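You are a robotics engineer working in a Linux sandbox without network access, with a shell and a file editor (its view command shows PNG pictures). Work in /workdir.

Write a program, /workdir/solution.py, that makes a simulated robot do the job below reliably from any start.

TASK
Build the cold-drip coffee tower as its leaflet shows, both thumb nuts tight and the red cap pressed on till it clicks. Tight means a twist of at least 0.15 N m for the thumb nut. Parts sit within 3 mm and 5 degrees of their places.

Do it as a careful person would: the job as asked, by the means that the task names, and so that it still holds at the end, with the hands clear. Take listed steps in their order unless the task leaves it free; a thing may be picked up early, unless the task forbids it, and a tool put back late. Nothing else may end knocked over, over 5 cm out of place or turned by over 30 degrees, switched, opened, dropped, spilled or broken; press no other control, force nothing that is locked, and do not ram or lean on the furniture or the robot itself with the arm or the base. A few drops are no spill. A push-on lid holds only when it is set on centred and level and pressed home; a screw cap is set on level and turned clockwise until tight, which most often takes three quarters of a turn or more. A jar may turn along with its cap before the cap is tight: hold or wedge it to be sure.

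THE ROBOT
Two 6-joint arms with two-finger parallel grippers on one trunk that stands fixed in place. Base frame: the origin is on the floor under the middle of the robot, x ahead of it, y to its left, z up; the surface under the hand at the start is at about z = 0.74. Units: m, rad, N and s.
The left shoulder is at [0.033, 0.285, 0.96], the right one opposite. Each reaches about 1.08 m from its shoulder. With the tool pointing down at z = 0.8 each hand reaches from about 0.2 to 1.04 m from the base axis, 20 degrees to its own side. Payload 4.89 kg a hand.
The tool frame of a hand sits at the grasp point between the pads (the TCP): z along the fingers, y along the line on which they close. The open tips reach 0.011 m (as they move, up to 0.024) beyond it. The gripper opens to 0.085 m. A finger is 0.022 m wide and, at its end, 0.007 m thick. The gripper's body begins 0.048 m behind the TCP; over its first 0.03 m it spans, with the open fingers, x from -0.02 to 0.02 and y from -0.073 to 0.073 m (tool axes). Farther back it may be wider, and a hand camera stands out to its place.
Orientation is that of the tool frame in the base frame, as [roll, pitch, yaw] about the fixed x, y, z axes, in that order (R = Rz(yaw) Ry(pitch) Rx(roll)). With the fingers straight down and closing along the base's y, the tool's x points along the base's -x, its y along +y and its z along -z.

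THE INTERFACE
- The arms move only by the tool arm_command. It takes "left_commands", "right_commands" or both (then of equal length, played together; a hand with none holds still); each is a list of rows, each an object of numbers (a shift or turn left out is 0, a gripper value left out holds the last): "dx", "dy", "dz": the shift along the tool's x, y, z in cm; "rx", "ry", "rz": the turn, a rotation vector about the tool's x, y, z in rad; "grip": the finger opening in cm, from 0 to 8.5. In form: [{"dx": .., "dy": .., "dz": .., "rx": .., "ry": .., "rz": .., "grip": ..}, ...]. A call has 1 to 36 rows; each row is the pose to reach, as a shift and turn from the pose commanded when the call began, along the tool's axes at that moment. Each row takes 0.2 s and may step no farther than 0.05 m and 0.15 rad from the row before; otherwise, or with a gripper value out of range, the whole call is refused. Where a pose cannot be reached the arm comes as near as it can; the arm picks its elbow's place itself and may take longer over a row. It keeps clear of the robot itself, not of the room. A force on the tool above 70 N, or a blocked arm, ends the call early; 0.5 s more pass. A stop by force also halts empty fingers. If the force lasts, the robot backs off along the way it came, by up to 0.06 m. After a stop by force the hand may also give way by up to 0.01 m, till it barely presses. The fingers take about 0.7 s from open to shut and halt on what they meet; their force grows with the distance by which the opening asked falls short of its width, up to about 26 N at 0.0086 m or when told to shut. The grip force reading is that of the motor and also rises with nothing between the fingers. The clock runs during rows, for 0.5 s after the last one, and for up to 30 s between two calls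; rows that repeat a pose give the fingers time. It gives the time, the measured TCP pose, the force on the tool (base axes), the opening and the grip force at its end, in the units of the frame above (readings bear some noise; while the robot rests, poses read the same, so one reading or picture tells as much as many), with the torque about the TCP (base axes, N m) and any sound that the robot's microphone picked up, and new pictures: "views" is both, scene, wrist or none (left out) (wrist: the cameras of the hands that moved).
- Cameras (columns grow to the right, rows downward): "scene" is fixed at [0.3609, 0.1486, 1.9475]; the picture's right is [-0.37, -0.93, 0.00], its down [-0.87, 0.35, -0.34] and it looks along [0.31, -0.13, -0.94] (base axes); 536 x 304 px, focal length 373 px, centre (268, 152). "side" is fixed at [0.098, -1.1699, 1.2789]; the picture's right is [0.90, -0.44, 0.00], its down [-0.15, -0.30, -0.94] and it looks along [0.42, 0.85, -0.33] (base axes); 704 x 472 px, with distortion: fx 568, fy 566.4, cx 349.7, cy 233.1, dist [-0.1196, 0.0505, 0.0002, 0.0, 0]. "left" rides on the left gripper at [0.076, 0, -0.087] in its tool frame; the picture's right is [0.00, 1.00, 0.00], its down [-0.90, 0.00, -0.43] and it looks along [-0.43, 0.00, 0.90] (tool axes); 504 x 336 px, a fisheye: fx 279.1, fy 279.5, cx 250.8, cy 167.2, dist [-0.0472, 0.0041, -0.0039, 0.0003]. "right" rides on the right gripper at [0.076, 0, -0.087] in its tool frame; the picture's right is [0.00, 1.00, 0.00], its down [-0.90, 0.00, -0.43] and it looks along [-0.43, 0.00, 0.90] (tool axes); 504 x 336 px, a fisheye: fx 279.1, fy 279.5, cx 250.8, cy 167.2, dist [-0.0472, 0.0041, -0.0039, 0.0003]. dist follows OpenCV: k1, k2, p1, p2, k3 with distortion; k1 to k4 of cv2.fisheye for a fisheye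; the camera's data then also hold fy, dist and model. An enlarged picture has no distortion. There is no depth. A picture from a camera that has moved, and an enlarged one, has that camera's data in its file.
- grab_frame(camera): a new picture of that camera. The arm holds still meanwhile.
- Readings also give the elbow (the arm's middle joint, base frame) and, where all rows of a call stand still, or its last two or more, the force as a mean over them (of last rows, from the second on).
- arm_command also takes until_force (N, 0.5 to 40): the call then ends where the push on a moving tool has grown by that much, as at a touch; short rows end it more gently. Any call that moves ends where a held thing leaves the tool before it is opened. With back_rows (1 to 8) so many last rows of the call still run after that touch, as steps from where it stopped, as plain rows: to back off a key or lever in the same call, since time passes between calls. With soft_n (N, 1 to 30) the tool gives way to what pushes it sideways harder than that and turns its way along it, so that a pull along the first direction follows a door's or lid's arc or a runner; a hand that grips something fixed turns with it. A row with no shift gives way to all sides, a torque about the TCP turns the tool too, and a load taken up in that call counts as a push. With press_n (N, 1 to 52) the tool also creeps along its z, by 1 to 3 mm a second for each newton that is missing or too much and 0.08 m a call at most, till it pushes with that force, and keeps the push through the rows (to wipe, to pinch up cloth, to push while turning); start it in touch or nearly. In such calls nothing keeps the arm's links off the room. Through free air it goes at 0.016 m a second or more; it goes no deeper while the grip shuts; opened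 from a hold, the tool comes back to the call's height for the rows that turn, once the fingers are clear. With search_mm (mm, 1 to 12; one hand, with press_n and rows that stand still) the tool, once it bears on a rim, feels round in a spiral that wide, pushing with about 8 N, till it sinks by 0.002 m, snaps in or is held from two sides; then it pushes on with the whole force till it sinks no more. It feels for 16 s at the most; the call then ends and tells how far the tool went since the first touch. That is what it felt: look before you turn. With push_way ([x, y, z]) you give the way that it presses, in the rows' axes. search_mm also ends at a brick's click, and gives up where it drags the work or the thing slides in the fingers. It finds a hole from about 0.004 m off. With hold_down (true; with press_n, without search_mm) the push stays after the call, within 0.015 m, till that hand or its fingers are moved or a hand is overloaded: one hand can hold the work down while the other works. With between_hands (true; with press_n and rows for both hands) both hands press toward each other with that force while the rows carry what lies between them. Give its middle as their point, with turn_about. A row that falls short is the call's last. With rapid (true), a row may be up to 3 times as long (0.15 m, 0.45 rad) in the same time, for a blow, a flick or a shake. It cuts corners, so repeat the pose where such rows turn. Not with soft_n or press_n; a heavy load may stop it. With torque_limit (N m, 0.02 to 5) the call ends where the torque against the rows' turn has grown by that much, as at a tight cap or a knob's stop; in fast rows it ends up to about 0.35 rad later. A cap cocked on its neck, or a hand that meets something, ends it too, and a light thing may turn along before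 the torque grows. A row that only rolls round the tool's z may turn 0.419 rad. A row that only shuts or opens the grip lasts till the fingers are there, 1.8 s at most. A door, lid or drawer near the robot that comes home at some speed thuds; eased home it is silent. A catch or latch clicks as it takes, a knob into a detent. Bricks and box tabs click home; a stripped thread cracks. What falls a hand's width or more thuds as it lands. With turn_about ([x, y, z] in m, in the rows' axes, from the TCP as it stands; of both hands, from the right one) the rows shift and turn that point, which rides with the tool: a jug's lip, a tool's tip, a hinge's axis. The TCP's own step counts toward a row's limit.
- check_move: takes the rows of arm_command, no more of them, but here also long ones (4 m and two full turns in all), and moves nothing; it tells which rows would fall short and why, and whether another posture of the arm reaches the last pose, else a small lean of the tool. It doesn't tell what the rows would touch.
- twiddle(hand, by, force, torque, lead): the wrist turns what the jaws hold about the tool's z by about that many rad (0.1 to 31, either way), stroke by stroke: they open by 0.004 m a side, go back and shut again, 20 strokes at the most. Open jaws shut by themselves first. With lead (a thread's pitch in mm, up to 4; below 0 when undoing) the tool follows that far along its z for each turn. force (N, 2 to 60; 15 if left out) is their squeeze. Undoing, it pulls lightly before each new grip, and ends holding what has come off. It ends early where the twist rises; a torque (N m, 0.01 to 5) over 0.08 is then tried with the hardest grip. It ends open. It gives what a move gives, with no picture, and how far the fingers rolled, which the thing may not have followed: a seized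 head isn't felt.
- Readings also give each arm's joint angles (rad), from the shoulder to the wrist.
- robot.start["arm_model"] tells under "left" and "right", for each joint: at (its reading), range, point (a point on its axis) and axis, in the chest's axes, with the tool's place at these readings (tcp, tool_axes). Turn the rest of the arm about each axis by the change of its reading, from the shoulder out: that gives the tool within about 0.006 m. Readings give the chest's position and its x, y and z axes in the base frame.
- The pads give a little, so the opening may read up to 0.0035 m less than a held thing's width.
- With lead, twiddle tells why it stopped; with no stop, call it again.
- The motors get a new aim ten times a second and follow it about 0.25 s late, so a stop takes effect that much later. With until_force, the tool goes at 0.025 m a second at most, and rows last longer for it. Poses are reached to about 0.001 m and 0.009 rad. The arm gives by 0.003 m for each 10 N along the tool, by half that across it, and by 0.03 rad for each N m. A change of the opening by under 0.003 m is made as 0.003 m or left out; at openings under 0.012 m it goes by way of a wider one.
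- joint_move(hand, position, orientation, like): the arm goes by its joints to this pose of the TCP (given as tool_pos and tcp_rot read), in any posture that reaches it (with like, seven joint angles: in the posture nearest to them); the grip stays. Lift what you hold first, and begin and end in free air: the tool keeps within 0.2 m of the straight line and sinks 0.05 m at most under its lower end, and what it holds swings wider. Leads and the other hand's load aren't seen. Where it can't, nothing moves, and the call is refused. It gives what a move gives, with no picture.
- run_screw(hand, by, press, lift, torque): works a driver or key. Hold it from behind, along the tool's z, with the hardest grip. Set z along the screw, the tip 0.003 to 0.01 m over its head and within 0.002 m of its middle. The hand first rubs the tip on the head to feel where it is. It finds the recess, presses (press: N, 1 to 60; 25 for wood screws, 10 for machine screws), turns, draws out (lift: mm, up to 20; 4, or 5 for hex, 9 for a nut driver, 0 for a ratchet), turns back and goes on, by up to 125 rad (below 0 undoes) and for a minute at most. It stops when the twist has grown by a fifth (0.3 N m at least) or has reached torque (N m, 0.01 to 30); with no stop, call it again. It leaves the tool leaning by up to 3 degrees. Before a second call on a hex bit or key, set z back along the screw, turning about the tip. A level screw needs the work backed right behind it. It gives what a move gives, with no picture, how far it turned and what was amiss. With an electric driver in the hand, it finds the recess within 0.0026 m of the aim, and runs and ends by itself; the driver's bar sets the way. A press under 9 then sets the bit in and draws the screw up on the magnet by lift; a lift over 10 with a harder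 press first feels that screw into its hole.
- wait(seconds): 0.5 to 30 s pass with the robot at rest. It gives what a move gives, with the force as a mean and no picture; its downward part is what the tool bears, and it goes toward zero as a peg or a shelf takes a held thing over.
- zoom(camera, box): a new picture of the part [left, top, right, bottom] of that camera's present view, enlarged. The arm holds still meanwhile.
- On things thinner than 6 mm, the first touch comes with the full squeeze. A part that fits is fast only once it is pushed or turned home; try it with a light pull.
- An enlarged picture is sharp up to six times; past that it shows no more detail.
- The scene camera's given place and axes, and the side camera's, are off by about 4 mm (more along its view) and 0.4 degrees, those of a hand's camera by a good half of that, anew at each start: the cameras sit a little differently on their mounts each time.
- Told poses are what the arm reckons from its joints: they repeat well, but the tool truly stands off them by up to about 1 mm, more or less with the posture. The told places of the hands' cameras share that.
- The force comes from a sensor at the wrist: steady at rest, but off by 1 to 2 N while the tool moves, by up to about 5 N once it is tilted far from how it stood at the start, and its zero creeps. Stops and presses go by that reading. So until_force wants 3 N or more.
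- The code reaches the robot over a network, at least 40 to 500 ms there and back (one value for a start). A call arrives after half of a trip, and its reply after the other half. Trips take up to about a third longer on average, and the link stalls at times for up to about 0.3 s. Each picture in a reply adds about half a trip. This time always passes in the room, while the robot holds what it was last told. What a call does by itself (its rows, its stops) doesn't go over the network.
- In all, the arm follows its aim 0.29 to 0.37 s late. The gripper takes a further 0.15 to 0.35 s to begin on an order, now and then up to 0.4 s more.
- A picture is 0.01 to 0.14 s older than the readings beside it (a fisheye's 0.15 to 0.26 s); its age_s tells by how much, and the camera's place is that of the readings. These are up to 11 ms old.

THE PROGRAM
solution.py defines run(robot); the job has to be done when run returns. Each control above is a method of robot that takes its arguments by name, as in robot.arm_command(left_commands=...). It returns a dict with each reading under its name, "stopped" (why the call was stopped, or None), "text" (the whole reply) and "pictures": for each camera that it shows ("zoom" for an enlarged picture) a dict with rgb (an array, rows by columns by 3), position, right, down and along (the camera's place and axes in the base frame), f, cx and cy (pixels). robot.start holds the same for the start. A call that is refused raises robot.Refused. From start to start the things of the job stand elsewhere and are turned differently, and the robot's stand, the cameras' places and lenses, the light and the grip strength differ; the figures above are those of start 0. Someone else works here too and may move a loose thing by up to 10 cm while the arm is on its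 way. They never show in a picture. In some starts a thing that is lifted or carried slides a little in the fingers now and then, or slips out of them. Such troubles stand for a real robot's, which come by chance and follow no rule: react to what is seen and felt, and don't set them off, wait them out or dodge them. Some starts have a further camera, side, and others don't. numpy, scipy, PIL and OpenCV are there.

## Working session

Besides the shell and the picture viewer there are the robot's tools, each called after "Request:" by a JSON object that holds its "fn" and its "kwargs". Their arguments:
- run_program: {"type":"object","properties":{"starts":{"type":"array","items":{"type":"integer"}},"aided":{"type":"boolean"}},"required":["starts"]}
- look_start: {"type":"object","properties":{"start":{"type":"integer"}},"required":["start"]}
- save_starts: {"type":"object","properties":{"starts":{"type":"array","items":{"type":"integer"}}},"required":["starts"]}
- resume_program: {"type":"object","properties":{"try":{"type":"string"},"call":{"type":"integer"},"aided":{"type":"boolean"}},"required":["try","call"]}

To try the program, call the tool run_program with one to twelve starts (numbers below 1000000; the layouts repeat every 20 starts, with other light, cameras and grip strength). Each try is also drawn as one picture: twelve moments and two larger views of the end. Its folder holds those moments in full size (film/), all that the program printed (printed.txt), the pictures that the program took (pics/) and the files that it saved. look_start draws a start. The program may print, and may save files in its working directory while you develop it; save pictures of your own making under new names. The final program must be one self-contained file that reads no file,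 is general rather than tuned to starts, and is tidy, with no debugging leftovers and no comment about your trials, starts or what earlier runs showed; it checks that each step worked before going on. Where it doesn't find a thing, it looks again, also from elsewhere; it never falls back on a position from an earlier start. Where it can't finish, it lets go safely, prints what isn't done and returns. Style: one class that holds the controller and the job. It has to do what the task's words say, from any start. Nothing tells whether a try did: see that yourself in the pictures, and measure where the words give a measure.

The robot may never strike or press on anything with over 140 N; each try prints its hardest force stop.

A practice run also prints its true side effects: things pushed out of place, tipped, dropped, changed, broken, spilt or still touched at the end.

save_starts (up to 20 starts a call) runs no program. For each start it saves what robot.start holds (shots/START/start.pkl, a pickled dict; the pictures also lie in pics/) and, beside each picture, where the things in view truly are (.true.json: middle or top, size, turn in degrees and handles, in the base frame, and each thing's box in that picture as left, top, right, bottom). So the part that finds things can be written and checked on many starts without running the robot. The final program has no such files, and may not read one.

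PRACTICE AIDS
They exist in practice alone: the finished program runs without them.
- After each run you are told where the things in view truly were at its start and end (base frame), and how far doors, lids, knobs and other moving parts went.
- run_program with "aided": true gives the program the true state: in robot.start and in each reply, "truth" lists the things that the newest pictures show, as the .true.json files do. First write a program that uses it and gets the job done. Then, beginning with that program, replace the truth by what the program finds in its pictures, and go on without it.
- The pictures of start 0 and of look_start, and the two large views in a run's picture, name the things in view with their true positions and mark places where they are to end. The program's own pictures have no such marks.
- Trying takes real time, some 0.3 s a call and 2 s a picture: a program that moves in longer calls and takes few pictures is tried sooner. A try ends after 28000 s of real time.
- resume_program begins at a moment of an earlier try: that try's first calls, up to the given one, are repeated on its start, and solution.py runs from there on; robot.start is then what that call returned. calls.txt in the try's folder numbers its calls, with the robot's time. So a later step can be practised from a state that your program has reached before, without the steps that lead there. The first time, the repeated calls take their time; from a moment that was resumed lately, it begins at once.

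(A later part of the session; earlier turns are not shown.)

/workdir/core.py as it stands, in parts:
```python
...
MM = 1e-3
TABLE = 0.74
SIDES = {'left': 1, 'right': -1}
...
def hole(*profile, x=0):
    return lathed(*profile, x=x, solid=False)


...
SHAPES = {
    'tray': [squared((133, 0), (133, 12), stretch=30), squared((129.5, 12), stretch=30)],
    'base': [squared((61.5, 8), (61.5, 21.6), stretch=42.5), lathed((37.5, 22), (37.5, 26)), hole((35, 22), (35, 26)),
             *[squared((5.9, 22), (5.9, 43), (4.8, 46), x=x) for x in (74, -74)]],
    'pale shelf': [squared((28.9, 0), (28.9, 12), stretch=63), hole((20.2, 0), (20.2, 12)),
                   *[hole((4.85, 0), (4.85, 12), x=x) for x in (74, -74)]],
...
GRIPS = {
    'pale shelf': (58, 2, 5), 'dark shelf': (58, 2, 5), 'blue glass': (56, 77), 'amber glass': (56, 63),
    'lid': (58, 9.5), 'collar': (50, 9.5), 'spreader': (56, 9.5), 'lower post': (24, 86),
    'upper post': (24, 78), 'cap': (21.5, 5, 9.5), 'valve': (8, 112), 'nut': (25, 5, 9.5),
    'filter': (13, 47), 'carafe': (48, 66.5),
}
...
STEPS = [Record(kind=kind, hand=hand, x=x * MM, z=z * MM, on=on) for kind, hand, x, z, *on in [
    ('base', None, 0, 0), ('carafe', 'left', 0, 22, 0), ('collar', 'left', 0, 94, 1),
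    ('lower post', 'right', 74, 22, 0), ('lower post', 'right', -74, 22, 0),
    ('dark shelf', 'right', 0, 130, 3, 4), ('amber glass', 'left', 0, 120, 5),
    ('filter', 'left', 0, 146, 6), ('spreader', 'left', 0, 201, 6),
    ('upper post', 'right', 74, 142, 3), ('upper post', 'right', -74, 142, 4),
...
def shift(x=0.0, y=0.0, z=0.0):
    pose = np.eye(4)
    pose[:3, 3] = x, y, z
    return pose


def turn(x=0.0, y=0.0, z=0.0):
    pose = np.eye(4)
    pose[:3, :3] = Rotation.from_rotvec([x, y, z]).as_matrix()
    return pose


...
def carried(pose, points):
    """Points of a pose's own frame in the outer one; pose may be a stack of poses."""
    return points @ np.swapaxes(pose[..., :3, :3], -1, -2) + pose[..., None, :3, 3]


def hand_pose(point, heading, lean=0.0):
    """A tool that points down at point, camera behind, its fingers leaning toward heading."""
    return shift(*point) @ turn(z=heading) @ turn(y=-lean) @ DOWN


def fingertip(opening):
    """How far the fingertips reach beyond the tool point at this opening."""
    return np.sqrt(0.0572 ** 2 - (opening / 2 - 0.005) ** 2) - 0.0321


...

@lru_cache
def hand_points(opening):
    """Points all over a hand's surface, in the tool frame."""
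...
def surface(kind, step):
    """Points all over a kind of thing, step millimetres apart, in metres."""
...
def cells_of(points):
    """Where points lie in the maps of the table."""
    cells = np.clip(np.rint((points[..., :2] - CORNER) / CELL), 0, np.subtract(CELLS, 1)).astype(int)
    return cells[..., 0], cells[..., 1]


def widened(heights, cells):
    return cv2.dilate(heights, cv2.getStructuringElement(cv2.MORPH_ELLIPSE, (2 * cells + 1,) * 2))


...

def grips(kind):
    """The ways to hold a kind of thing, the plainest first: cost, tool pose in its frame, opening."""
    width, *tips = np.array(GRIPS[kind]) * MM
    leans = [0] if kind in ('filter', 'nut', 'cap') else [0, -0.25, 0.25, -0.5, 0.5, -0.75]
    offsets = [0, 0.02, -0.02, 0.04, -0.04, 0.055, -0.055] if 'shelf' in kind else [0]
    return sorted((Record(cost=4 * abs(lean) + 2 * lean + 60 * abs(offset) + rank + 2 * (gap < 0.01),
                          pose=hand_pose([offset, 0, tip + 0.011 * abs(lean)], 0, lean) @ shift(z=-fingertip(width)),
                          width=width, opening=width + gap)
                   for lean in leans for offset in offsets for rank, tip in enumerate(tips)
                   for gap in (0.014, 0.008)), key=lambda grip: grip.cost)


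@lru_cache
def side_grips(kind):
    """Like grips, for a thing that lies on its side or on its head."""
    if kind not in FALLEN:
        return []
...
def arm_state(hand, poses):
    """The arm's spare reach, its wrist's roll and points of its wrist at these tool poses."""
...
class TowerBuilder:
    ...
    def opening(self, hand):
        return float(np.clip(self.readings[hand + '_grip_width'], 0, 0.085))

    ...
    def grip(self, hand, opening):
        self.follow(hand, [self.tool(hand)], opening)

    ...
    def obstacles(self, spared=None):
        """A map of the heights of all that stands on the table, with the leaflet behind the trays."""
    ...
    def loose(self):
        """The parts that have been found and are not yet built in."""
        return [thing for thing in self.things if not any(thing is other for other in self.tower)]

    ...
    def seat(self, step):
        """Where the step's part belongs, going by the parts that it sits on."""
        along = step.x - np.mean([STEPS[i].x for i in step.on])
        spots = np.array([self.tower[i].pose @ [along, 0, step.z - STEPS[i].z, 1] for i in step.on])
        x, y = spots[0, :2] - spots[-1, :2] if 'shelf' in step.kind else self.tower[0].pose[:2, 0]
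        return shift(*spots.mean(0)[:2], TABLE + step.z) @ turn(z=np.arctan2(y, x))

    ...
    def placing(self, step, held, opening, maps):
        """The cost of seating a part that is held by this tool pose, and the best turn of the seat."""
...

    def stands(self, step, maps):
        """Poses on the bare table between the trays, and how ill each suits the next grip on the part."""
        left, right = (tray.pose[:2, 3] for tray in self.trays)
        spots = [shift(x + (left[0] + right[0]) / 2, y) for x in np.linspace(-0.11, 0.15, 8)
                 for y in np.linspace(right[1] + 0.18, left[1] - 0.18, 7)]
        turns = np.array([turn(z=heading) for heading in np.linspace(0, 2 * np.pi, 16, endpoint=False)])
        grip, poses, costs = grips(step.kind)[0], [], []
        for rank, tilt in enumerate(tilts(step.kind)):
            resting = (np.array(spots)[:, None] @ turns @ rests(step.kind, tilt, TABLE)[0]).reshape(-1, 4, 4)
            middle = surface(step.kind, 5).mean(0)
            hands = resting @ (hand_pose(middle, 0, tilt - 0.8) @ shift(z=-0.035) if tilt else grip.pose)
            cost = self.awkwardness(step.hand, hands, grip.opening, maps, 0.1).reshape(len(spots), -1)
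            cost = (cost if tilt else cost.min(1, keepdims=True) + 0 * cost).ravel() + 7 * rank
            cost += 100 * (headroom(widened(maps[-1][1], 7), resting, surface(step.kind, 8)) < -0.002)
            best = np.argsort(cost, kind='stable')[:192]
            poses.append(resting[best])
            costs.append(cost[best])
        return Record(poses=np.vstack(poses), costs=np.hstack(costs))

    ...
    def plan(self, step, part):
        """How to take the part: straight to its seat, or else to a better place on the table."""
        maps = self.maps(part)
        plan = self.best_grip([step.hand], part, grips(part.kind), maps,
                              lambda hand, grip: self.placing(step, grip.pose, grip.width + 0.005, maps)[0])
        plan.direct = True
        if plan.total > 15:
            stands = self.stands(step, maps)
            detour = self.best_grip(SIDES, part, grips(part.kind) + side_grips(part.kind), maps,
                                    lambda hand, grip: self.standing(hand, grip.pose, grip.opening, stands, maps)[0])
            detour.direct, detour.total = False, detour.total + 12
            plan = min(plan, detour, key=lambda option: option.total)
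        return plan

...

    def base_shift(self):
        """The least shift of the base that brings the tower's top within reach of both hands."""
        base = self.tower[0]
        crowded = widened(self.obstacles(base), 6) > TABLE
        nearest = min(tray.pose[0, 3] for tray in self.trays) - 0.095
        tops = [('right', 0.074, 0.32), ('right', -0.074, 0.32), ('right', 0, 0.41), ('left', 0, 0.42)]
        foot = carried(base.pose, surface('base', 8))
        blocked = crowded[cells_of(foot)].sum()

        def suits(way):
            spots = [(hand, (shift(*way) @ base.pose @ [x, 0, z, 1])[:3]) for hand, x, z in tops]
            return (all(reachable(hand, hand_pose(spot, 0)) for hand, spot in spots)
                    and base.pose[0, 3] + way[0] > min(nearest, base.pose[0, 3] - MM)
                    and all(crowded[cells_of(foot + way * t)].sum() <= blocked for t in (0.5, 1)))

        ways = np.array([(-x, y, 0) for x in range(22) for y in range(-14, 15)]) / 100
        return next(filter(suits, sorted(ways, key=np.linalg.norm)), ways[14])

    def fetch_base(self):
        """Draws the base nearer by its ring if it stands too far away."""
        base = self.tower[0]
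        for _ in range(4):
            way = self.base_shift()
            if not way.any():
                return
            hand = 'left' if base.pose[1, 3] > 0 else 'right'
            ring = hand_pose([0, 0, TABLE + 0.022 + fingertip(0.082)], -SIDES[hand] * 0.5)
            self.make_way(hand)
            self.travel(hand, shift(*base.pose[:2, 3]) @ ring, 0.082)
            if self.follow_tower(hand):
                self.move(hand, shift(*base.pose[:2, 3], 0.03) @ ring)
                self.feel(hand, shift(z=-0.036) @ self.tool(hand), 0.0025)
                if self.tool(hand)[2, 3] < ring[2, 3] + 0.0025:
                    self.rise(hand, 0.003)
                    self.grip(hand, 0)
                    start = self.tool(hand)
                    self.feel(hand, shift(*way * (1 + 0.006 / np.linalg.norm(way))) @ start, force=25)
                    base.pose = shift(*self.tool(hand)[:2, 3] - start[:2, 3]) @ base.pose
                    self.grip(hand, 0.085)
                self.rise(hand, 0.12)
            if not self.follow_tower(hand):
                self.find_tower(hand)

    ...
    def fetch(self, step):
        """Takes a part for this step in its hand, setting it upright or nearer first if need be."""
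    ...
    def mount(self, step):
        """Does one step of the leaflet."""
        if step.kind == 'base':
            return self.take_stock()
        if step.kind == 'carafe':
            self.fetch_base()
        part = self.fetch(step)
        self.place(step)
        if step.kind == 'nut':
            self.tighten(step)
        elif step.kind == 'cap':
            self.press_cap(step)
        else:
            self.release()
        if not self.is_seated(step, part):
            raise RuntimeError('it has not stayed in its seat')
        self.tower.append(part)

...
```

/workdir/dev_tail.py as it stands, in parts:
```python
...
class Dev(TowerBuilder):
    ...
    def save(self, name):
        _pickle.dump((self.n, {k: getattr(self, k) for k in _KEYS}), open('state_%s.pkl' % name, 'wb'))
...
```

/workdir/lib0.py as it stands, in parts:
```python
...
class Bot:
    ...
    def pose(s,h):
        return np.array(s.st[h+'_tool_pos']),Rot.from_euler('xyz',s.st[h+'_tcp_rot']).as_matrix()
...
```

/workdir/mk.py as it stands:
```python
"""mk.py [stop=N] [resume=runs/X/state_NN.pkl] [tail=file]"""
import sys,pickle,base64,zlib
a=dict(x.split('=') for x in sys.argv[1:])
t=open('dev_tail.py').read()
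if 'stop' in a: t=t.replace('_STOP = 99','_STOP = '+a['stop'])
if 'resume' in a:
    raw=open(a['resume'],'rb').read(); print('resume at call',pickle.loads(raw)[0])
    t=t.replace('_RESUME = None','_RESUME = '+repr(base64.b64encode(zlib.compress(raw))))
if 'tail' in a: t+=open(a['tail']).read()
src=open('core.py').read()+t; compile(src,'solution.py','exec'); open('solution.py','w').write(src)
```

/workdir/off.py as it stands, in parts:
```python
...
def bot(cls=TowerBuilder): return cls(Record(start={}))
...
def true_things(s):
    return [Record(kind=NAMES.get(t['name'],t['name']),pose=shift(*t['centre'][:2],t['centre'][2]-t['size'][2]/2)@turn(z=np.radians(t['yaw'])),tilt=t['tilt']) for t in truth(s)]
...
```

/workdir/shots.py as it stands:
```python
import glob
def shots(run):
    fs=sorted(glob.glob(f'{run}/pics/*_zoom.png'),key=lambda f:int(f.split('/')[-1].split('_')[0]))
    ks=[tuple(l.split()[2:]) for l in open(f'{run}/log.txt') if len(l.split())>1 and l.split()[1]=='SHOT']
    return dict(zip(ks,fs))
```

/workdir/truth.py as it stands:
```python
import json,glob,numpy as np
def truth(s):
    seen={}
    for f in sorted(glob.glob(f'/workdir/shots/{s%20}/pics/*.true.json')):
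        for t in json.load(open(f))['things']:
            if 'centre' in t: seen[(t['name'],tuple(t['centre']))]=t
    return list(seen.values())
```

```bash
cd /workdir && cut -c1-230 runs/020_start25/log.txt | sed -n 1,200p | grep -v "fit base" | cut -c1-200 | sed -n 18,80p; echo ======; sed -n '/STEP 1/,$p' runs/020_start29/log.txt | cut -c1-220
```

```text
  62   115  find -> ('nut', 0, 0.743, ('0.59', '(631.5 -230.4 743.2 t0.0)')) 
  62   115  find -> ('nut', 0, 0.743, ('0.47', '(648.2 -84.6 743.7 t0.0)')) 
  62   115  find -> ('filter', 0, 0.743, ('0.57', '(751.4 550.5 745.0 t0.0)')) 
  62   115  find -> ('carafe', 0, 0.743, ('0.33', '(871.6 545.1 744.3 t0.4)')) 
  62   115 === STEP 1 carafe 0
  62   115  base_shift -> [0. 0. 0.] 
  62   115 plan -> total 0.1 left direct True cost 0.0 grip (0.0 0.0 88.4 t180.0) open 62 heading -15 
  64   137  fit carafe [64] q0.78 [0.7 -0.9 -1.1|-0.4 0.1 -0.0] (872.3 544.1 743.2 t0.0) err [ 0.3 -0.9 -0.8]
  64   137  fit carafe [64] q0.77 [-0.0 -0.0 -0.0|-0.0 0.0 -0.0] (872.3 544.1 743.2 t0.0) err [ 0.3 -0.9 -0.8]
  66   142  CALL arm_command {'until_force': 4.5} stopped= None (871.8 544.3 854.1 t179.6) F [ 0.1 -0.7  0.5] T [0.1, 0.01, 0.01] w 62.5 
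  67   142  fit carafe [67] q0.78 [0.2 0.4 0.1|0.0 -0.1 0.0] (872.4 544.5 743.3 t0.1) err [ 0.3 -0.5 -0.7]
  67   142  fit carafe [64, 67] q0.74 [0.0 -0.2 -0.1|0.0 0.0 0.0] (872.4 544.3 743.2 t0.1) err [ 0.4 -0.7 -0.8]
  69   146  CALL arm_command {'until_force': 4.5} stopped= None (871.9 544.3 831.0 t179.8) F [-0.1 -0.6  0.4] T [0.08, -0.03, 0.01] w 62.5 
  70   146  fit carafe [70] q0.80 [-0.0 -0.0 0.5|-0.0 0.0 -0.0] (872.4 544.3 743.7 t0.1) err [ 0.3 -0.7 -0.3]
  70   146  fit carafe [64, 67, 70] q0.75 [-0.1 0.0 -0.1|-0.0 -0.0 -0.0] (872.4 544.3 743.5 t0.1) err [ 0.3 -0.7 -0.5]
  71   149  grip -> 47.5 asked 0.0 force 22.6 
  72   149   fit carafe [72] q0.76 [-0.4 -0.6 -0.2|-0.0 0.0 -0.0] (871.9 543.7 743.3 t0.1) err [ 0.9 -0.3 -0.7]
  72   149  inspect -> (True, '(0.0 -1.0 88.0 t179.7)', array([-0. ,  0.3])) 
  72   149  outlook -> [49.8 52.2 24.0|0.0 0.0 0.0] 
  75   155  follow_tower -> True 
  78   158   fit carafe [78] q0.76 [0.1 0.6 0.1|0.1 -0.0 -0.2] (814.2 189.6 865.4 t0.3) err [ 0.3 -0.4 -0.6]
  78   158  inspect -> (True, '(-0.0 -0.4 87.9 t179.8)', array([-0. ,  0.2])) 
  81   164  CALL arm_command {'until_force': 4.5} stopped= stopped in row 7 (left hand): TOUCH (815.4 189.6 849.5 t179.8) F [0.  0.  0.6] T [0.04, -0.02, 0.02] w 47.5 
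  81   164 place -> [0.3 -0.1 -0.4|-0.1 0.1 -135.2] 
  82   166 grip -> 53.3 asked 53.0 force 0.0 
  84   168  fit carafe [84] q0.80 [-1.0 -0.3 -0.2|0.0 0.1 -0.0] (814.3 189.2 761.5 t0.2) err [ 0.4 -0.8 -0.5]
  84   168 is_seated -> (np.True_, '[-0.6 -0.5 -0.5|-0.2 0.2 -135.3]') 
======
  62   102 === STEP 1 carafe 0
  62   102  base_shift -> [-50. -50.   0.] 
  64   123   fit base [64] q0.90 [-0.1 0.2 0.2|0.0 0.0 0.0] (704.1 148.8 740.2 t0.0) err [-0.9  0.8  0.2]
  64   123  follow_tower -> True 
  66   129  CALL arm_command {'until_force': 4.5} stopped= stopped in row 15 (left hand): TOUCH (703.5 148.7 773.5 t179.8) F [-0.9 -0.2  1.7] T [0.06, -0.11, 0.03] w 82.5 
  68   132  grip -> 76.0 asked 0.0 force 20.5 
  69   137  CALL arm_command {'until_force': 25} stopped= None (650.5 97.3 775.8 t179.9) F [4.9 7.8 1.4] T [-0.07, -0.13, 0.07] w 75.5 
  70   139  grip -> 85.0 asked 85.0 force 0.1 
  72   141   fit base [72] q0.94 [1.5 -0.8 0.2|-0.0 0.0 -2.7] (652.5 96.0 740.2 t0.0) err [-1.5 -0.   0.2]
  72   141  follow_tower -> True 
  72   141  base_shift -> [0. 0. 0.] 
  72   141 plan -> total 0.0 left direct True cost 0.0 grip (0.0 0.0 88.4 t180.0) open 62 heading 15 
  74   145  fit carafe [74] q0.73 [0.3 0.0 -0.3|-0.0 -0.0 -0.0] (799.7 537.2 743.3 t0.0) err [-0.3  0.1 -0.7]
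  74   145  fit carafe [74] q0.73 [0.0 -0.0 -0.0|-0.0 0.0 -0.0] (799.7 537.2 743.3 t0.0) err [-0.3  0.1 -0.7]
  76   148  CALL arm_command {'until_force': 4.5} stopped= None (800.0 537.4 854.7 t179.9) F [-0.9  0.   0.2] T [-0.02, -0.12, 0.03] w 62.5 
  77   148  fit carafe [77] q0.76 [-0.1 0.1 0.4|-0.1 -0.0 -0.0] (799.6 537.2 743.8 t0.1) err [-0.4  0.2 -0.2]
  77   148  fit carafe [74, 77] q0.74 [0.1 -0.0 -0.2|0.0 -0.0 0.0] (799.7 537.2 743.6 t0.1) err [-0.4  0.2 -0.4]
  79   152  CALL arm_command {'until_force': 4.5} stopped= None (799.1 536.8 831.4 t179.9) F [ 0.1  0.4 -0.8] T [-0.06, 0.02, 0.01] w 62.5 
  80   152  fit carafe [80] q0.77 [0.0 -0.1 0.2|-0.0 0.0 -0.0] (799.7 537.1 743.8 t0.1) err [-0.3  0.1 -0.2]
  80   152  fit carafe [74, 77, 80] q0.75 [-0.1 0.1 -0.1|0.0 -0.0 0.0] (799.6 537.1 743.8 t0.1) err [-0.4  0.1 -0.2]
  81   155  grip -> 47.5 asked 0.0 force 21.0 
  82   155   fit carafe [82] q0.74 [-0.0 0.2 0.2|-0.0 0.0 -0.0] (799.6 537.3 744.0 t0.1) err [-0.4  0.4 -0. ]
  82   155   fit carafe [82] q0.74 [-0.0 -0.0 0.0|-0.0 0.0 -0.0] (799.6 537.3 744.0 t0.1) err [-0.4  0.4 -0. ]
  82   155  inspect -> (True, '(-0.8 0.5 87.5 t180.0)', array([ 0., -0.])) 
  82   155  outlook -> [56.7 44.6 24.0|0.0 0.0 0.0] 
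  83   158   CALL arm_command {} stopped= stopped in row 5 (left hand): the held thing left the tool (797.9 537.2 926.4 t179.6) F [ 0.   0.3 -0.6] T [-0.04, 0.02, -0.01] w 26.5 
  83   158 TROUBLE it slipped out of the fingers ['place', 'sight', 'travel', 'rise', 'move', 'glide', 'follow']
  83   158 === STEP 1 carafe 1
  83   158  base_shift -> [0. 0. 0.] 
  99   173  fit blue glass [90, 92] q0.94 [-0.0 0.1 -0.0|-0.0 0.0 -0.0] (729.2 447.1 744.1 t0.1) err [-0.8  0.2  0.1]
  99   173  fit amber glass [89, 92] q0.95 [0.1 -0.3 -0.0|-0.0 0.0 0.0] (827.4 434.7 744.2 t0.0) err [-0.6 -0.3  0.2]
  99   173  fit lid [87, 90, 93] q0.85 [-0.2 0.0 0.1|0.0 0.0 -0.0] (634.4 464.8 745.2 t0.0) err [-0.6 -0.2  1.2]
  99   173  fit collar [90, 93] q0.92 [-0.3 0.0 -0.1|0.0 -0.0 -0.0] (609.1 395.3 744.6 t0.7) err [-0.9  0.2  1.1]
  99   173  fit spreader [87, 90] q0.95 [-0.2 0.1 0.1|-0.0 -0.0 0.0] (608.9 561.3 742.9 t0.0) err [-1.1  0.3 -1.1]
  99   173  fit lower post [98] q0.97 [-1.1 -0.0 0.1|0.0 0.0 -0.9] (839.6 -80.2 743.9 t0.1) err [-0.5 -0.2 -0.1]
  99   173  fit valve [89, 92] q0.92 [-0.2 -0.2 0.2|0.0 0.0 0.0] (774.2 369.8 744.3 t0.1) err [-0.8 -0.3  0.2]
  99   173  fit nut [99] q0.88 [-1.2 0.8 -0.0|0.0 -0.0 0.0] (576.5 -73.9 742.1 t0.0) err [-1.5  0.1 -1.9]
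  99   173  fit filter [86, 90] q0.84 [-0.2 -0.2 0.3|-0.0 -0.0 -0.0] (724.3 536.9 744.9 t0.1) err [-0.8 -0.2  0.9]
  99   173  find -> ('carafe', 0.0, 0.743, ('0.34', '(798.0 535.9 743.7 t0.3)')) 
  99   173  find -> ('carafe', 0.0, 0.758, ('0.26', '(798.2 535.9 745.4 t0.5)')) 
  99   173  find -> ('carafe', np.float64(1.57), 0.743, ('0.24', '(1107.4 176.8 775.3 t78.3)')) 
  99   173  find -> ('carafe', np.float64(1.57), 0.758, ('0.20', '(1064.5 110.4 789.5 t76.0)')) 
  99   173  find -> ('carafe', 3.14, 0.743, ('0.14', '(816.9 -55.9 819.7 t176.6)')) 
  99   173  find -> ('carafe', 3.14, 0.758, ('0.11', '(1032.8 122.4 840.1 t171.9)')) 
  99   173 search -> [('carafe', '(798.0 535.9 743.7 t0.3)')] cpu 9
  99   173 plan -> total 0.0 left direct True cost 0.0 grip (0.0 0.0 88.4 t180.0) open 62 heading 15 
 101   187  fit carafe [101] q0.74 [0.1 0.4 -0.3|-0.1 -0.2 -0.1] (798.1 536.3 743.4 t0.1) err [-0.8  0.2 -0.6]
 101   187  fit carafe [101] q0.75 [0.1 -0.1 0.1|-0.1 -0.1 -0.0] (798.2 536.2 743.4 t0.1) err [-0.8  0.2 -0.6]
 103   191  CALL arm_command {'until_force': 4.5} stopped= None (798.0 535.9 854.2 t179.8) F [-1.  -0.1 -0.3] T [0.02, -0.14, 0.02] w 62.5 
 104   191  fit carafe [104] q0.73 [0.5 -0.3 0.4|-0.1 -0.0 -0.0] (798.7 536.0 743.8 t0.0) err [-0.3 -0.  -0.2]
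 104   191  fit carafe [101, 104] q0.56 [-0.2 0.0 0.0|-0.0 -0.2 0.0] (798.5 536.0 743.8 t0.2) err [-0.7  0.1 -0.2]
 106   195  CALL arm_command {'until_force': 4.5} stopped= None (798.6 536.4 832.2 t179.4) F [-1.5 -0.1  0.7] T [0.0, -0.19, 0.02] w 62.5 
 107   195  fit carafe [107] q0.76 [0.1 0.0 -0.1|-0.0 0.1 -0.1] (798.6 536.1 743.7 t0.1) err [-0.5  0.1 -0.3]
 107   195  fit carafe [101, 104, 107] q0.61 [-0.1 -0.0 0.1|0.0 -0.0 0.0] (798.5 536.0 743.8 t0.1) err [-0.6  0.1 -0.2]
 108   198  grip -> 47.5 asked 0.0 force 21.2 
 109   198   fit carafe [109] q0.74 [-0.1 0.4 0.1|-0.0 0.1 -0.0] (798.3 536.4 743.9 t0.1) err [-0.7  0.4 -0.1]
 109   198   fit carafe [109] q0.74 [-0.0 -0.0 -0.0|-0.0 0.0 -0.0] (798.3 536.4 743.9 t0.1) err [-0.7  0.4 -0.1]
 109   198  inspect -> (True, '(0.8 0.7 88.3 t179.5)', array([-0.4, -0.3])) 
 109   198  outlook -> [19.9 -69.3 44.0|0.0 0.0 0.0] 
 112   205   fit base [112] q0.93 [0.4 -0.6 0.5|0.0 0.0 0.0] (652.9 95.4 740.5 t0.0) err [-1.1 -0.6  0.5]
 112   205  follow_tower -> True 
 113   205  fit base [113] q0.91 [0.2 0.3 0.2|-0.0 0.0 -0.3] (653.0 95.6 740.2 t0.0) err [-1.  -0.4  0.2]
 115   208   fit carafe [115] q0.77 [0.0 -0.1 -0.1|-0.0 -0.0 0.0] (653.6 96.1 864.6 t0.2) err [-0.3 -0.  -0.4]
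 115   208  inspect -> (True, '(0.7 0.7 88.5 t179.6)', array([-0.3, -0.3])) 
 118   213  CALL arm_command {'until_force': 4.5} stopped= stopped in row 6 (left hand): TOUCH (653.3 95.5 850.3 t179.6) F [ 0.  -0.4 -0.2] T [0.04, -0.07, 0.03] w 47.5 
 118   213 place -> [0.0 0.1 -0.2|-0.1 0.0 -120.1] 
 119   215 grip -> 53.2 asked 53.0 force 0.0 
 121   216  fit carafe [121] q0.78 [-0.3 -0.3 -0.2|0.0 0.0 -0.0] (652.7 95.4 761.6 t0.1) err [-0.2 -0.6 -0.4]
 121   216 is_seated -> (np.True_, '[-0.3 -0.2 -0.4|-0.1 0.1 -120.1]') 
```

```bash
cd /workdir && cat off.py t4.py; ls; grep -h "find_trays" runs/020*/log.txt
```

```text
import json,time,sys,numpy as np
from PIL import Image
from core import *
from shots import shots
from truth import truth
np.set_printoptions(precision=2,suppress=True,linewidth=200)
NAMES={'drip tower base':'base','small carafe':'carafe','drip collar':'collar','amber grounds glass':'amber glass','stone filter':'filter','drip spreader':'spreader','blue water glass':'blue glass','drip valve':'valve','tank lid':'lid','thumb nut':'nut'}
def bot(cls=TowerBuilder): return cls(Record(start={}))
def loadview(b,hand,f,opening=0.085):
    c=json.load(open(f[:-4]+'.json')); c['rgb']=np.array(Image.open(f).convert('RGB'))
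    told=shift(*c['position']); told[:3,:3]=Rotation.from_matrix(np.array([c['right'],c['down'],c['along']]).T).as_matrix()
    T=told@np.linalg.inv(CAMERA)
    b.readings.update({hand+'_tool_pos':T[:3,3],hand+'_tcp_rot':Rotation.from_matrix(T[:3,:3]).as_euler('xyz'),hand+'_grip_width':opening})
    v=b.view(hand,c); v.rgb=c['rgb']; return v
def true_things(s):
    return [Record(kind=NAMES.get(t['name'],t['name']),pose=shift(*t['centre'][:2],t['centre'][2]-t['size'][2]/2)@turn(z=np.radians(t['yaw'])),tilt=t['tilt']) for t in truth(s)]
def overlay(b,v,things,k=2,col=(0,255,0)):
    im=cv2.resize(v.rgb,None,fx=k,fy=k,interpolation=cv2.INTER_CUBIC)
    for t in things:
        eye=b.camera(v)[:3,3]; P,_=b.visible(t,eye,v.tool,v.opening,max(.8,7*np.linalg.norm(t.pose[:3,3]-eye)/v.lens[0,0]/MM))
        if len(P):
            for u in np.clip(b.project(v,P),-50,2000): cv2.circle(im,tuple(int(x) for x in((u+.5)*k-.5)*16),14,col,-1,cv2.LINE_AA,4)
    return im
from off import *
def prep(s):
    b=bot(); S=shots(f'runs/010_start{s}'); V=[loadview(b,k[0],f) for k,f in S.items() if k[1]=='survey']
    base=Record(kind='base',pose=b.guesses(b.chart(V),'base',[shift(z=TABLE)@turn(z=y) for y in headings('base',2)],1)[0][1],step=None)
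    for h in SIDES: b.solve_mount(h,[loadview(b,h,f) for k,f in S.items() if k[1]=='cal' and k[0]==h],base)
    b.things.append(base); ch=b.chart(V); b.find_trays(ch); return b,ch
if __name__=='__main__':
  for s in map(int,sys.argv[1:]):
    t0=time.time(); b,ch=prep(s); T=true_things(s); out=[]
    for kind in COLOURS:
        for n in range(2 if kind in('nut','lower post','upper post') else 1):
            t=b.find(ch,kind)
            if t is None: out.append(kind+' NONE'); continue
            b.things.append(t); H=surface(kind,5)[:,2].max()/2; c=carried(t.pose,np.array([[0,0,H]]))[0]
            d=min((c-(x.pose[:3,3]+[0,0,H]) for x in T if x.kind==kind),key=np.linalg.norm,default=np.zeros(3))*1e3
            out.append(f"{kind[:5]} {t.score:.2f}/{t.quality:.2f} {d[0]:.0f},{d[1]:.0f},{d[2]:.0f} t{np.degrees(np.arccos(t.pose[2,2])):.0f}")
    print(s,round(time.time()-t0),' | '.join(out))
core.py
core_v0.py
core_v1.py
dev_head.py
dev_tail.py
dims.py
dims2.py
dump.py
fitsdb.py
lib0.py
mk.py
mont.py
mosaic.py
off.py
ortho.py
pics
prof.py
runs
shapes.py
shots
shots.py
solution.py
start0
t1.py
t10.py
t11.py
t2.py
t3.py
t4.py
t5.py
t6.py
t7.py
t8.py
t9.py
tail_collect.py
tail_side.py
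truth.py
vis.py
x1.py
  61   103  find_trays -> ['(808.9 330.5 740.0 t0.0)', '(771.3 -314.1 740.0 t0.0)'] 
  62   115  find_trays -> ['(768.7 469.8 740.0 t0.0)', '(770.8 -164.6 740.0 t0.0)'] 
  62    95  find_trays -> ['(710.4 397.5 740.0 t0.0)', '(719.1 -265.4 740.0 t0.0)'] 
  62   102  find_trays -> ['(719.6 464.8 740.0 t0.0)', '(718.7 -165.6 740.0 t0.0)'] 
```

View /workdir/runs/020_start25/film.png

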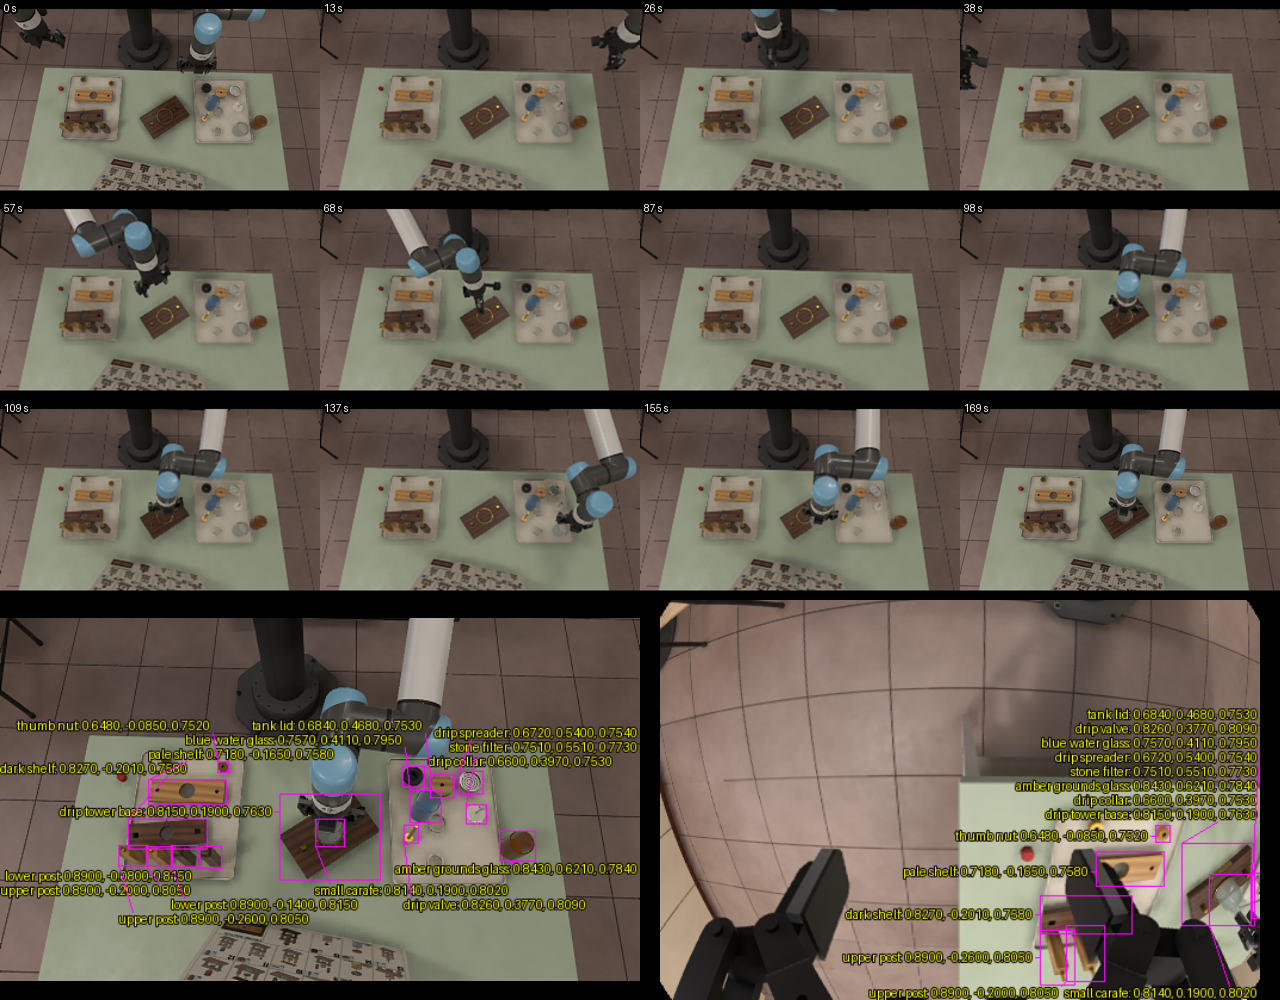

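```bash
cd /workdir && ls runs | tr '\n' ' '; cat shots.py truth.py; ls shots; cat t11.py | head -50
```

```text
002_start0 003_start0 004_start2 005_start2 006_start2 007_start2 007_start3 008_start0 008_start2 009_start0 009_start1 009_start10 009_start15 009_start16 009_start2 009_start3 009_start4 009_start5 009_start6 009_start7 009_start8 010_start0 010_start1 010_start10 010_start13 010_start15 010_start18 010_start4 010_start5 010_start6 010_start8 011_start0 011_start1 012_start0 013_start0 013_start10 013_start13 013_start3 013_start7 013_start8 014_start10 014_start13 014_start3 014_start8 015_start10 016_start10 017_start10 018_start10 019_start10 020_start23 020_start25 020_start26 020_start29 import glob
def shots(run):
    fs=sorted(glob.glob(f'{run}/pics/*_zoom.png'),key=lambda f:int(f.split('/')[-1].split('_')[0]))
    ks=[tuple(l.split()[2:]) for l in open(f'{run}/log.txt') if len(l.split())>1 and l.split()[1]=='SHOT']
    return dict(zip(ks,fs))
import json,glob,numpy as np
def truth(s):
    seen={}
    for f in sorted(glob.glob(f'/workdir/shots/{s%20}/pics/*.true.json')):
        for t in json.load(open(f))['things']:
            if 'centre' in t: seen[(t['name'],tuple(t['centre']))]=t
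    return list(seen.values())
0
1
10
11
12
13
14
15
16
17
18
19
2
3
4
5
6
7
8
9
from fitsdb import *
R=records('014_start10','cap')
L=[load(r) for r in R]
# triangulate top disc centre & radii by joint fit of a common pose and shape parameters
def shape(p): return [lathed((p[0],0),(p[0],p[1]),(p[2],p[1]),(p[2],p[3]),(p[4],p[5]))]
def setp(p): SHAPES['cap']=shape(p); surface.cache_clear()
best=[]
import itertools
b=L[0][0]; b.things=[]
views=[l[1] for l in L[:3]]
for top in (17,18,19,20,21):
  for band in (3,4.5,6):
    setp([10.3,top-1.5-band,11.1,top-1.5,9.5,top])
    t=Record(kind='cap',pose=shift(.625,-.261,.744))
    q=b.fit(t,views,.002,(.0004,.002)); best.append((round(q,3),top,band,(t.pose[:3,3]*1e3).round(1).tolist()))
best.sort(reverse=True); print(*best[:5],sep='\n')
_,top,band,pos=best[0]; setp([10.3,top-1.5-band,11.1,top-1.5,9.5,top])
obs=[]
for i,(bb,v,t,_) in enumerate(L):
    if i<4: t.pose=shift(*np.array(pos)/1e3); t.zs=.0004
    elif i==4: t.pose=v.tool@np.linalg.inv(L[3][1].tool)@obs[3][2].pose; t.zs=.0005
    else: level(t,1.0865); t.zs=.002
    t.ts=.003; print(bb.fit(t,[v],.002,(t.zs,t.ts)),t.pose[:3,3]*1e3); obs.append((bb,v,t))
for i in range(2): dimfit(None,'cap',obs,fixed={('z',0)},iters=3)
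print([ (t.pose[:3,3]*1e3).round(1) for _,_,t in obs])
sheet(obs)
Image.open('pics/a.png').resize((1210,806)).save('pics/a.png')
```

```bash
cd /workdir && python - <<'EOF'
import re
s=open('core.py').read()
old=s[s.index("    def base_shift(self):"):s.index("    def fetch_base(self):")]
new='''    def base_shift(self):
        """The least shift of the base that brings the tower's top as far within reach as it can be."""
        base = self.tower[0]
        crowded = widened(self.obstacles(base), 6) > TABLE
        foot = carried(base.pose, surface('base', 8))
        front = min(foot[:, 0].min(), *(tray.pose[0, 3] - 0.18 for tray in self.trays))
        tops = [('right', 0.074, 0.32), ('right', -0.074, 0.32), ('right', 0, 0.41), ('left', 0, 0.42)]

        def cost(way):
            blocked = np.array([crowded[cells_of(foot + way * t)].sum() for t in (0, 0.5, 1)])
            if blocked.max() > blocked[0] or foot[:, 0].min() + way[0] < front:
                return np.inf
            spares = [arm_state(hand, hand_pose((base.pose @ [x, 0, z, 1])[:3] + way, 0)).spare for hand, x, z in tops]
            return np.linalg.norm(way) + 5 * np.maximum(0.015 - np.array(spares), 0).sum()

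        return min(np.array([(-x, y, 0) for x in range(22) for y in range(-14, 15)]) / 100, key=cost)

'''
s=s.replace(old,new)
s=s.replace("""            if not way.any():
                return
            hand = 'left' if""","""            if np.linalg.norm(way) < 0.015:
                return
            hand = 'left' if""")
s=s.replace('''    def stands(self, step, maps):''','''    def assigned(self, step):
        """The step as it is, or given to the other hand if only that one gets at the seat."""
        maps = self.maps(None)

        def cost(option):
            return 15 * (option.hand != step.hand) + min(
                grip.cost + self.placing(option, grip.pose, grip.width + 0.005, maps)[0] for grip in grips(step.kind))

        return min((Record(**{**vars(step), 'hand': hand}) for hand in SIDES), key=cost)

    def stands(self, step, maps):''')
s=s.replace('''            self.fetch_base()
        part = self.fetch(step)''','''            self.fetch_base()
        step = self.assigned(step)
        part = self.fetch(step)''')
open('core.py','w').write(s)
EOF
cat > t12.py <<'EOF'
from off import *
def synth(s):
    b=bot(); T=true_things(s); base=[t for t in T if t.kind=='base'][0]; base.pose[2,3]=TABLE
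    P=[t for t in T if 'post' in t.kind]; 
    xs=np.median([t.pose[0,3] for t in P]); ys=np.median([t.pose[1,3] for t in P])
    v=[t for t in T if t.kind=='valve'][0]; yaw=np.arctan2(v.pose[1,0],v.pose[0,0])+np.pi/2
    b.trays=[Record(kind='tray',pose=shift(*v.pose[:2,3],TABLE)@turn(z=yaw)@shift(-.055,.095)),Record(kind='tray',pose=shift(xs-.12,ys+.005,TABLE))]
    rt=b.trays[1].pose
    T+= [Record(kind='nut',pose=rt@shift(-.14,-.066,.004)),Record(kind='cap',pose=rt@shift(-.12,-.1,.004)@shift(0,0.1,0))]
    b.things=T; b.tower=[base]; return b
if __name__=='__main__':
  for s in map(int,sys.argv[1:]):
    t0=time.time(); b=synth(s); way=b.base_shift(); out=[]
    if np.linalg.norm(way)>=.015: b.tower[0].pose=shift(*way)@b.tower[0].pose
    for st in STEPS[1:]:
        a=b.assigned(st); ps=[b.plan(a,p) for p in b.loose() if p.kind==st.kind]
        if not ps: out.append(st.kind+' missing'); p=Record(kind=st.kind,pose=b.seat(a)); b.things.append(p); b.tower.append(p); continue
        p=min(ps,key=lambda p:p.total)
        if p.total>3 or a.hand!=st.hand: out.append('%s %.0f%s%s'%(st.kind,p.total,'' if a.hand==st.hand else ' OTHER','' if p.direct else ' detour'))
        p.part.pose=b.seat(a); b.tower.append(p.part)
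    print(s,round(time.time()-t0),b.tower[0].pose[:2,3],way[:2],' | '.join(out),flush=True)
EOF
(OMP_NUM_THREADS=1 python t12.py 0 1 2 3 4 5 6 7 8 9 > a.txt 2>&1 &  OMP_NUM_THREADS=1 python t12.py 10 11 12 13 14 15 16 17 18 19 > b.txt 2>&1; wait); cat a.txt b.txt
```

```text
0 6 [0.62 0.1 ] [0. 0.] filter 12 detour
1 6 [ 0.66 -0.01] [0. 0.] filter 12 detour
2 5 [0.63 0.1 ] [0. 0.] filter 12 detour
3 5 [0.72 0.  ] [-0.06  0.  ] filter 12 detour
4 7 [0.69 0.05] [-0.11 -0.08] filter 12 detour | nut 16 OTHER detour
5 8 [0.7 0.1] [-0.11 -0.09] dark shelf 3 | filter 12 detour | cap 16 OTHER detour
6 6 [0.69 0.05] [-0.05 -0.02] filter 12 detour
7 6 [0.61 0.02] [0. 0.] dark shelf 3 | filter 12 detour
8 6 [0.67 0.1 ] [-0.01 -0.01] dark shelf 9 | filter 12 detour
9 6 [0.65 0.11] [-0.06 -0.04] dark shelf 3 | filter 12 detour
10 6 [0.7  0.02] [0. 0.] filter 12 detour
11 5 [ 0.68 -0.  ] [0. 0.] dark shelf 4 | filter 12 detour
12 24 [0.67 0.09] [-0.14 -0.03] filter 12 detour | nut 25 detour
13 6 [0.57 0.11] [0. 0.] filter 12 detour
14 5 [ 0.69 -0.01] [0. 0.] filter 12 detour
15 8 [0.75 0.01] [-0.09 -0.01] filter 12 detour | cap 16 OTHER detour
16 6 [0.69 0.02] [0. 0.] dark shelf 29 | filter 12 detour
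17 6 [ 0.67 -0.02] [0. 0.] filter 12 detour
18 6 [0.63 0.12] [0. 0.] filter 12 detour
19 5 [0.69 0.  ] [0. 0.] filter 12 detour
```

```bash
cd /workdir && python - <<'EOF'
s=open('core.py').read()
old=s[s.index("    def assigned(self, step):"):s.index("    def stands(self, step, maps):")]
new='''    def assigned(self, step):
        """The step with its least cost, given to the other hand if only that one gets at the seat."""
        maps, options = self.maps(None), [Record(**{**vars(step), 'hand': hand}) for hand in SIDES]
        for option in options:
            option.cost = min(grip.cost + self.placing(option, grip.pose, grip.width + 0.005, maps)[0]
                              for grip in grips(step.kind))
        return min(options, key=lambda option: option.cost + 15 * (option.hand != step.hand))

'''
s=s.replace(old,new)
s=s.replace("if plan.total > 15:","if plan.total > step.cost + 15:").replace("detour.direct, detour.total = False, detour.total + 12","detour.direct, detour.total = False, detour.total + step.cost + 12")
open('core.py','w').write(s)
EOF
cat > t13.py <<'EOF'
from t12 import *
s=int(sys.argv[1]); k=int(sys.argv[2]); b=synth(s); way=b.base_shift()
if np.linalg.norm(way)>=.015: b.tower[0].pose=shift(*way)@b.tower[0].pose
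for st in STEPS[1:k+1]:
    a=b.assigned(st); ps=[b.plan(a,p) for p in b.loose() if p.kind==st.kind]
    p=min(ps,key=lambda p:p.total)
    if st is STEPS[k]: break
    p.part.pose=b.seat(a); b.tower.append(p.part)
print(a,p.total,p.direct,p.grip.cost,p.grip.opening,p.grip.pose,p.pose)
H=b.obstacles(); im=np.clip((H-TABLE)/.06,0,1)**.5*255; im=np.dstack([im]*3).astype(np.uint8)
P=carried(p.pose@p.grip.pose,hand_points(round(p.grip.opening,3))); P=P[P[:,2]<P[:,2].min()+.015]
im[cells_of(P)]=(255,0,0); Image.fromarray(cv2.resize(im[::-1,::-1],None,fx=2,fy=2,interpolation=0)).save('pics/a.png')
EOF
python t13.py 16 5
```

```text
namespace(kind='dark shelf', hand='right', x=0.0, z=0.13, on=[3, 4], cost=np.float64(0.14148412919522602)) 29.17433001824893 True 0 0.07200000000000001 [[-1.    0.    0.    0.  ]
 [ 0.    1.    0.    0.  ]
 [ 0.    0.   -1.    0.02]
 [ 0.    0.    0.    1.  ]] [[ 1.   -0.02  0.    0.8 ]
 [ 0.02  1.    0.   -0.43]
 [ 0.    0.    1.    0.74]
 [ 0.    0.    0.    1.  ]]
```

View /workdir/pics/a.png

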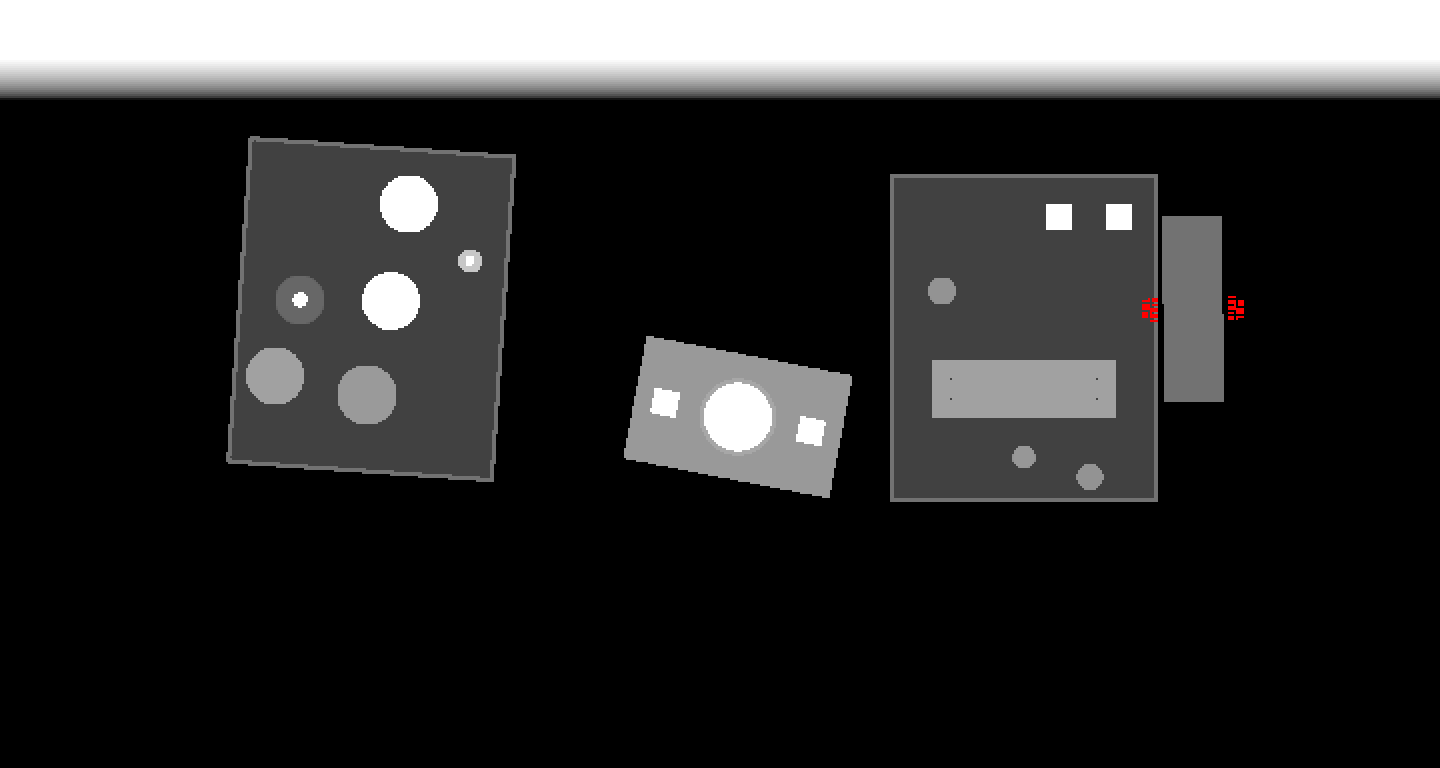

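```bash
cd /workdir && python - <<'EOF'
s=open('core.py').read()
old=s[s.index("def grips(kind):"):s.index("@lru_cache\ndef side_grips")]
new='''def grips(kind):
    """The ways to hold a kind of thing: cost, tool pose in its frame, width and opening."""
    width, *tips = np.array(GRIPS[kind]) * MM
    leans = [0] if kind in ('filter', 'nut', 'cap') else [0, -0.25, 0.25, -0.5, 0.5, -0.75]
    offsets = [0, 0.02, -0.02, 0.04, -0.04, 0.055, -0.055] if 'shelf' in kind else [0]
    holds = [(4 * abs(lean) + 2 * lean + 60 * abs(x), width, x, 0, lean) for lean, x in product(leans, offsets)]
    if 'shelf' in kind:
        # With no room on one side, a finger goes into the middle hole.
        inner = np.sqrt(SHAPES[kind][1].profile[0, 0] ** 2 - 11 ** 2) * MM
        holds += [(7, width / 2 - inner, 0, side * (width / 2 + inner) / 2, 0) for side in (1, -1)]
    return [Record(cost=cost + rank + 2 * (gap < 0.01), width=width, opening=width + gap,
                   pose=hand_pose([x, y, tip + 0.011 * abs(lean)], 0, lean) @ shift(z=-fingertip(width)))
            for cost, width, x, y, lean in holds for rank, tip in enumerate(tips) for gap in (0.014, 0.008)]


'''
s=s.replace(old,new)
open('core.py','w').write(s)
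EOF
(OMP_NUM_THREADS=1 python t12.py 0 4 5 8 > a.txt 2>&1 &  OMP_NUM_THREADS=1 python t12.py 12 15 16 11 > b.txt 2>&1; wait); cat a.txt b.txt; python mk.py
```

```text
0 6 [0.62 0.1 ] [0. 0.] filter 26
4 8 [0.69 0.05] [-0.11 -0.08] filter 26 | nut 17 OTHER detour
5 8 [0.7 0.1] [-0.11 -0.09] dark shelf 3 | filter 26 | cap 16 OTHER detour
8 5 [0.67 0.1 ] [-0.01 -0.01] dark shelf 9 | filter 26
12 27 [0.67 0.09] [-0.14 -0.03] filter 26 | nut 27 detour
15 7 [0.75 0.01] [-0.09 -0.01] filter 26 | cap 18 OTHER detour
16 5 [0.69 0.02] [0. 0.] dark shelf 7 | filter 26
11 5 [ 0.68 -0.  ] [0. 0.] dark shelf 4 | filter 26
```

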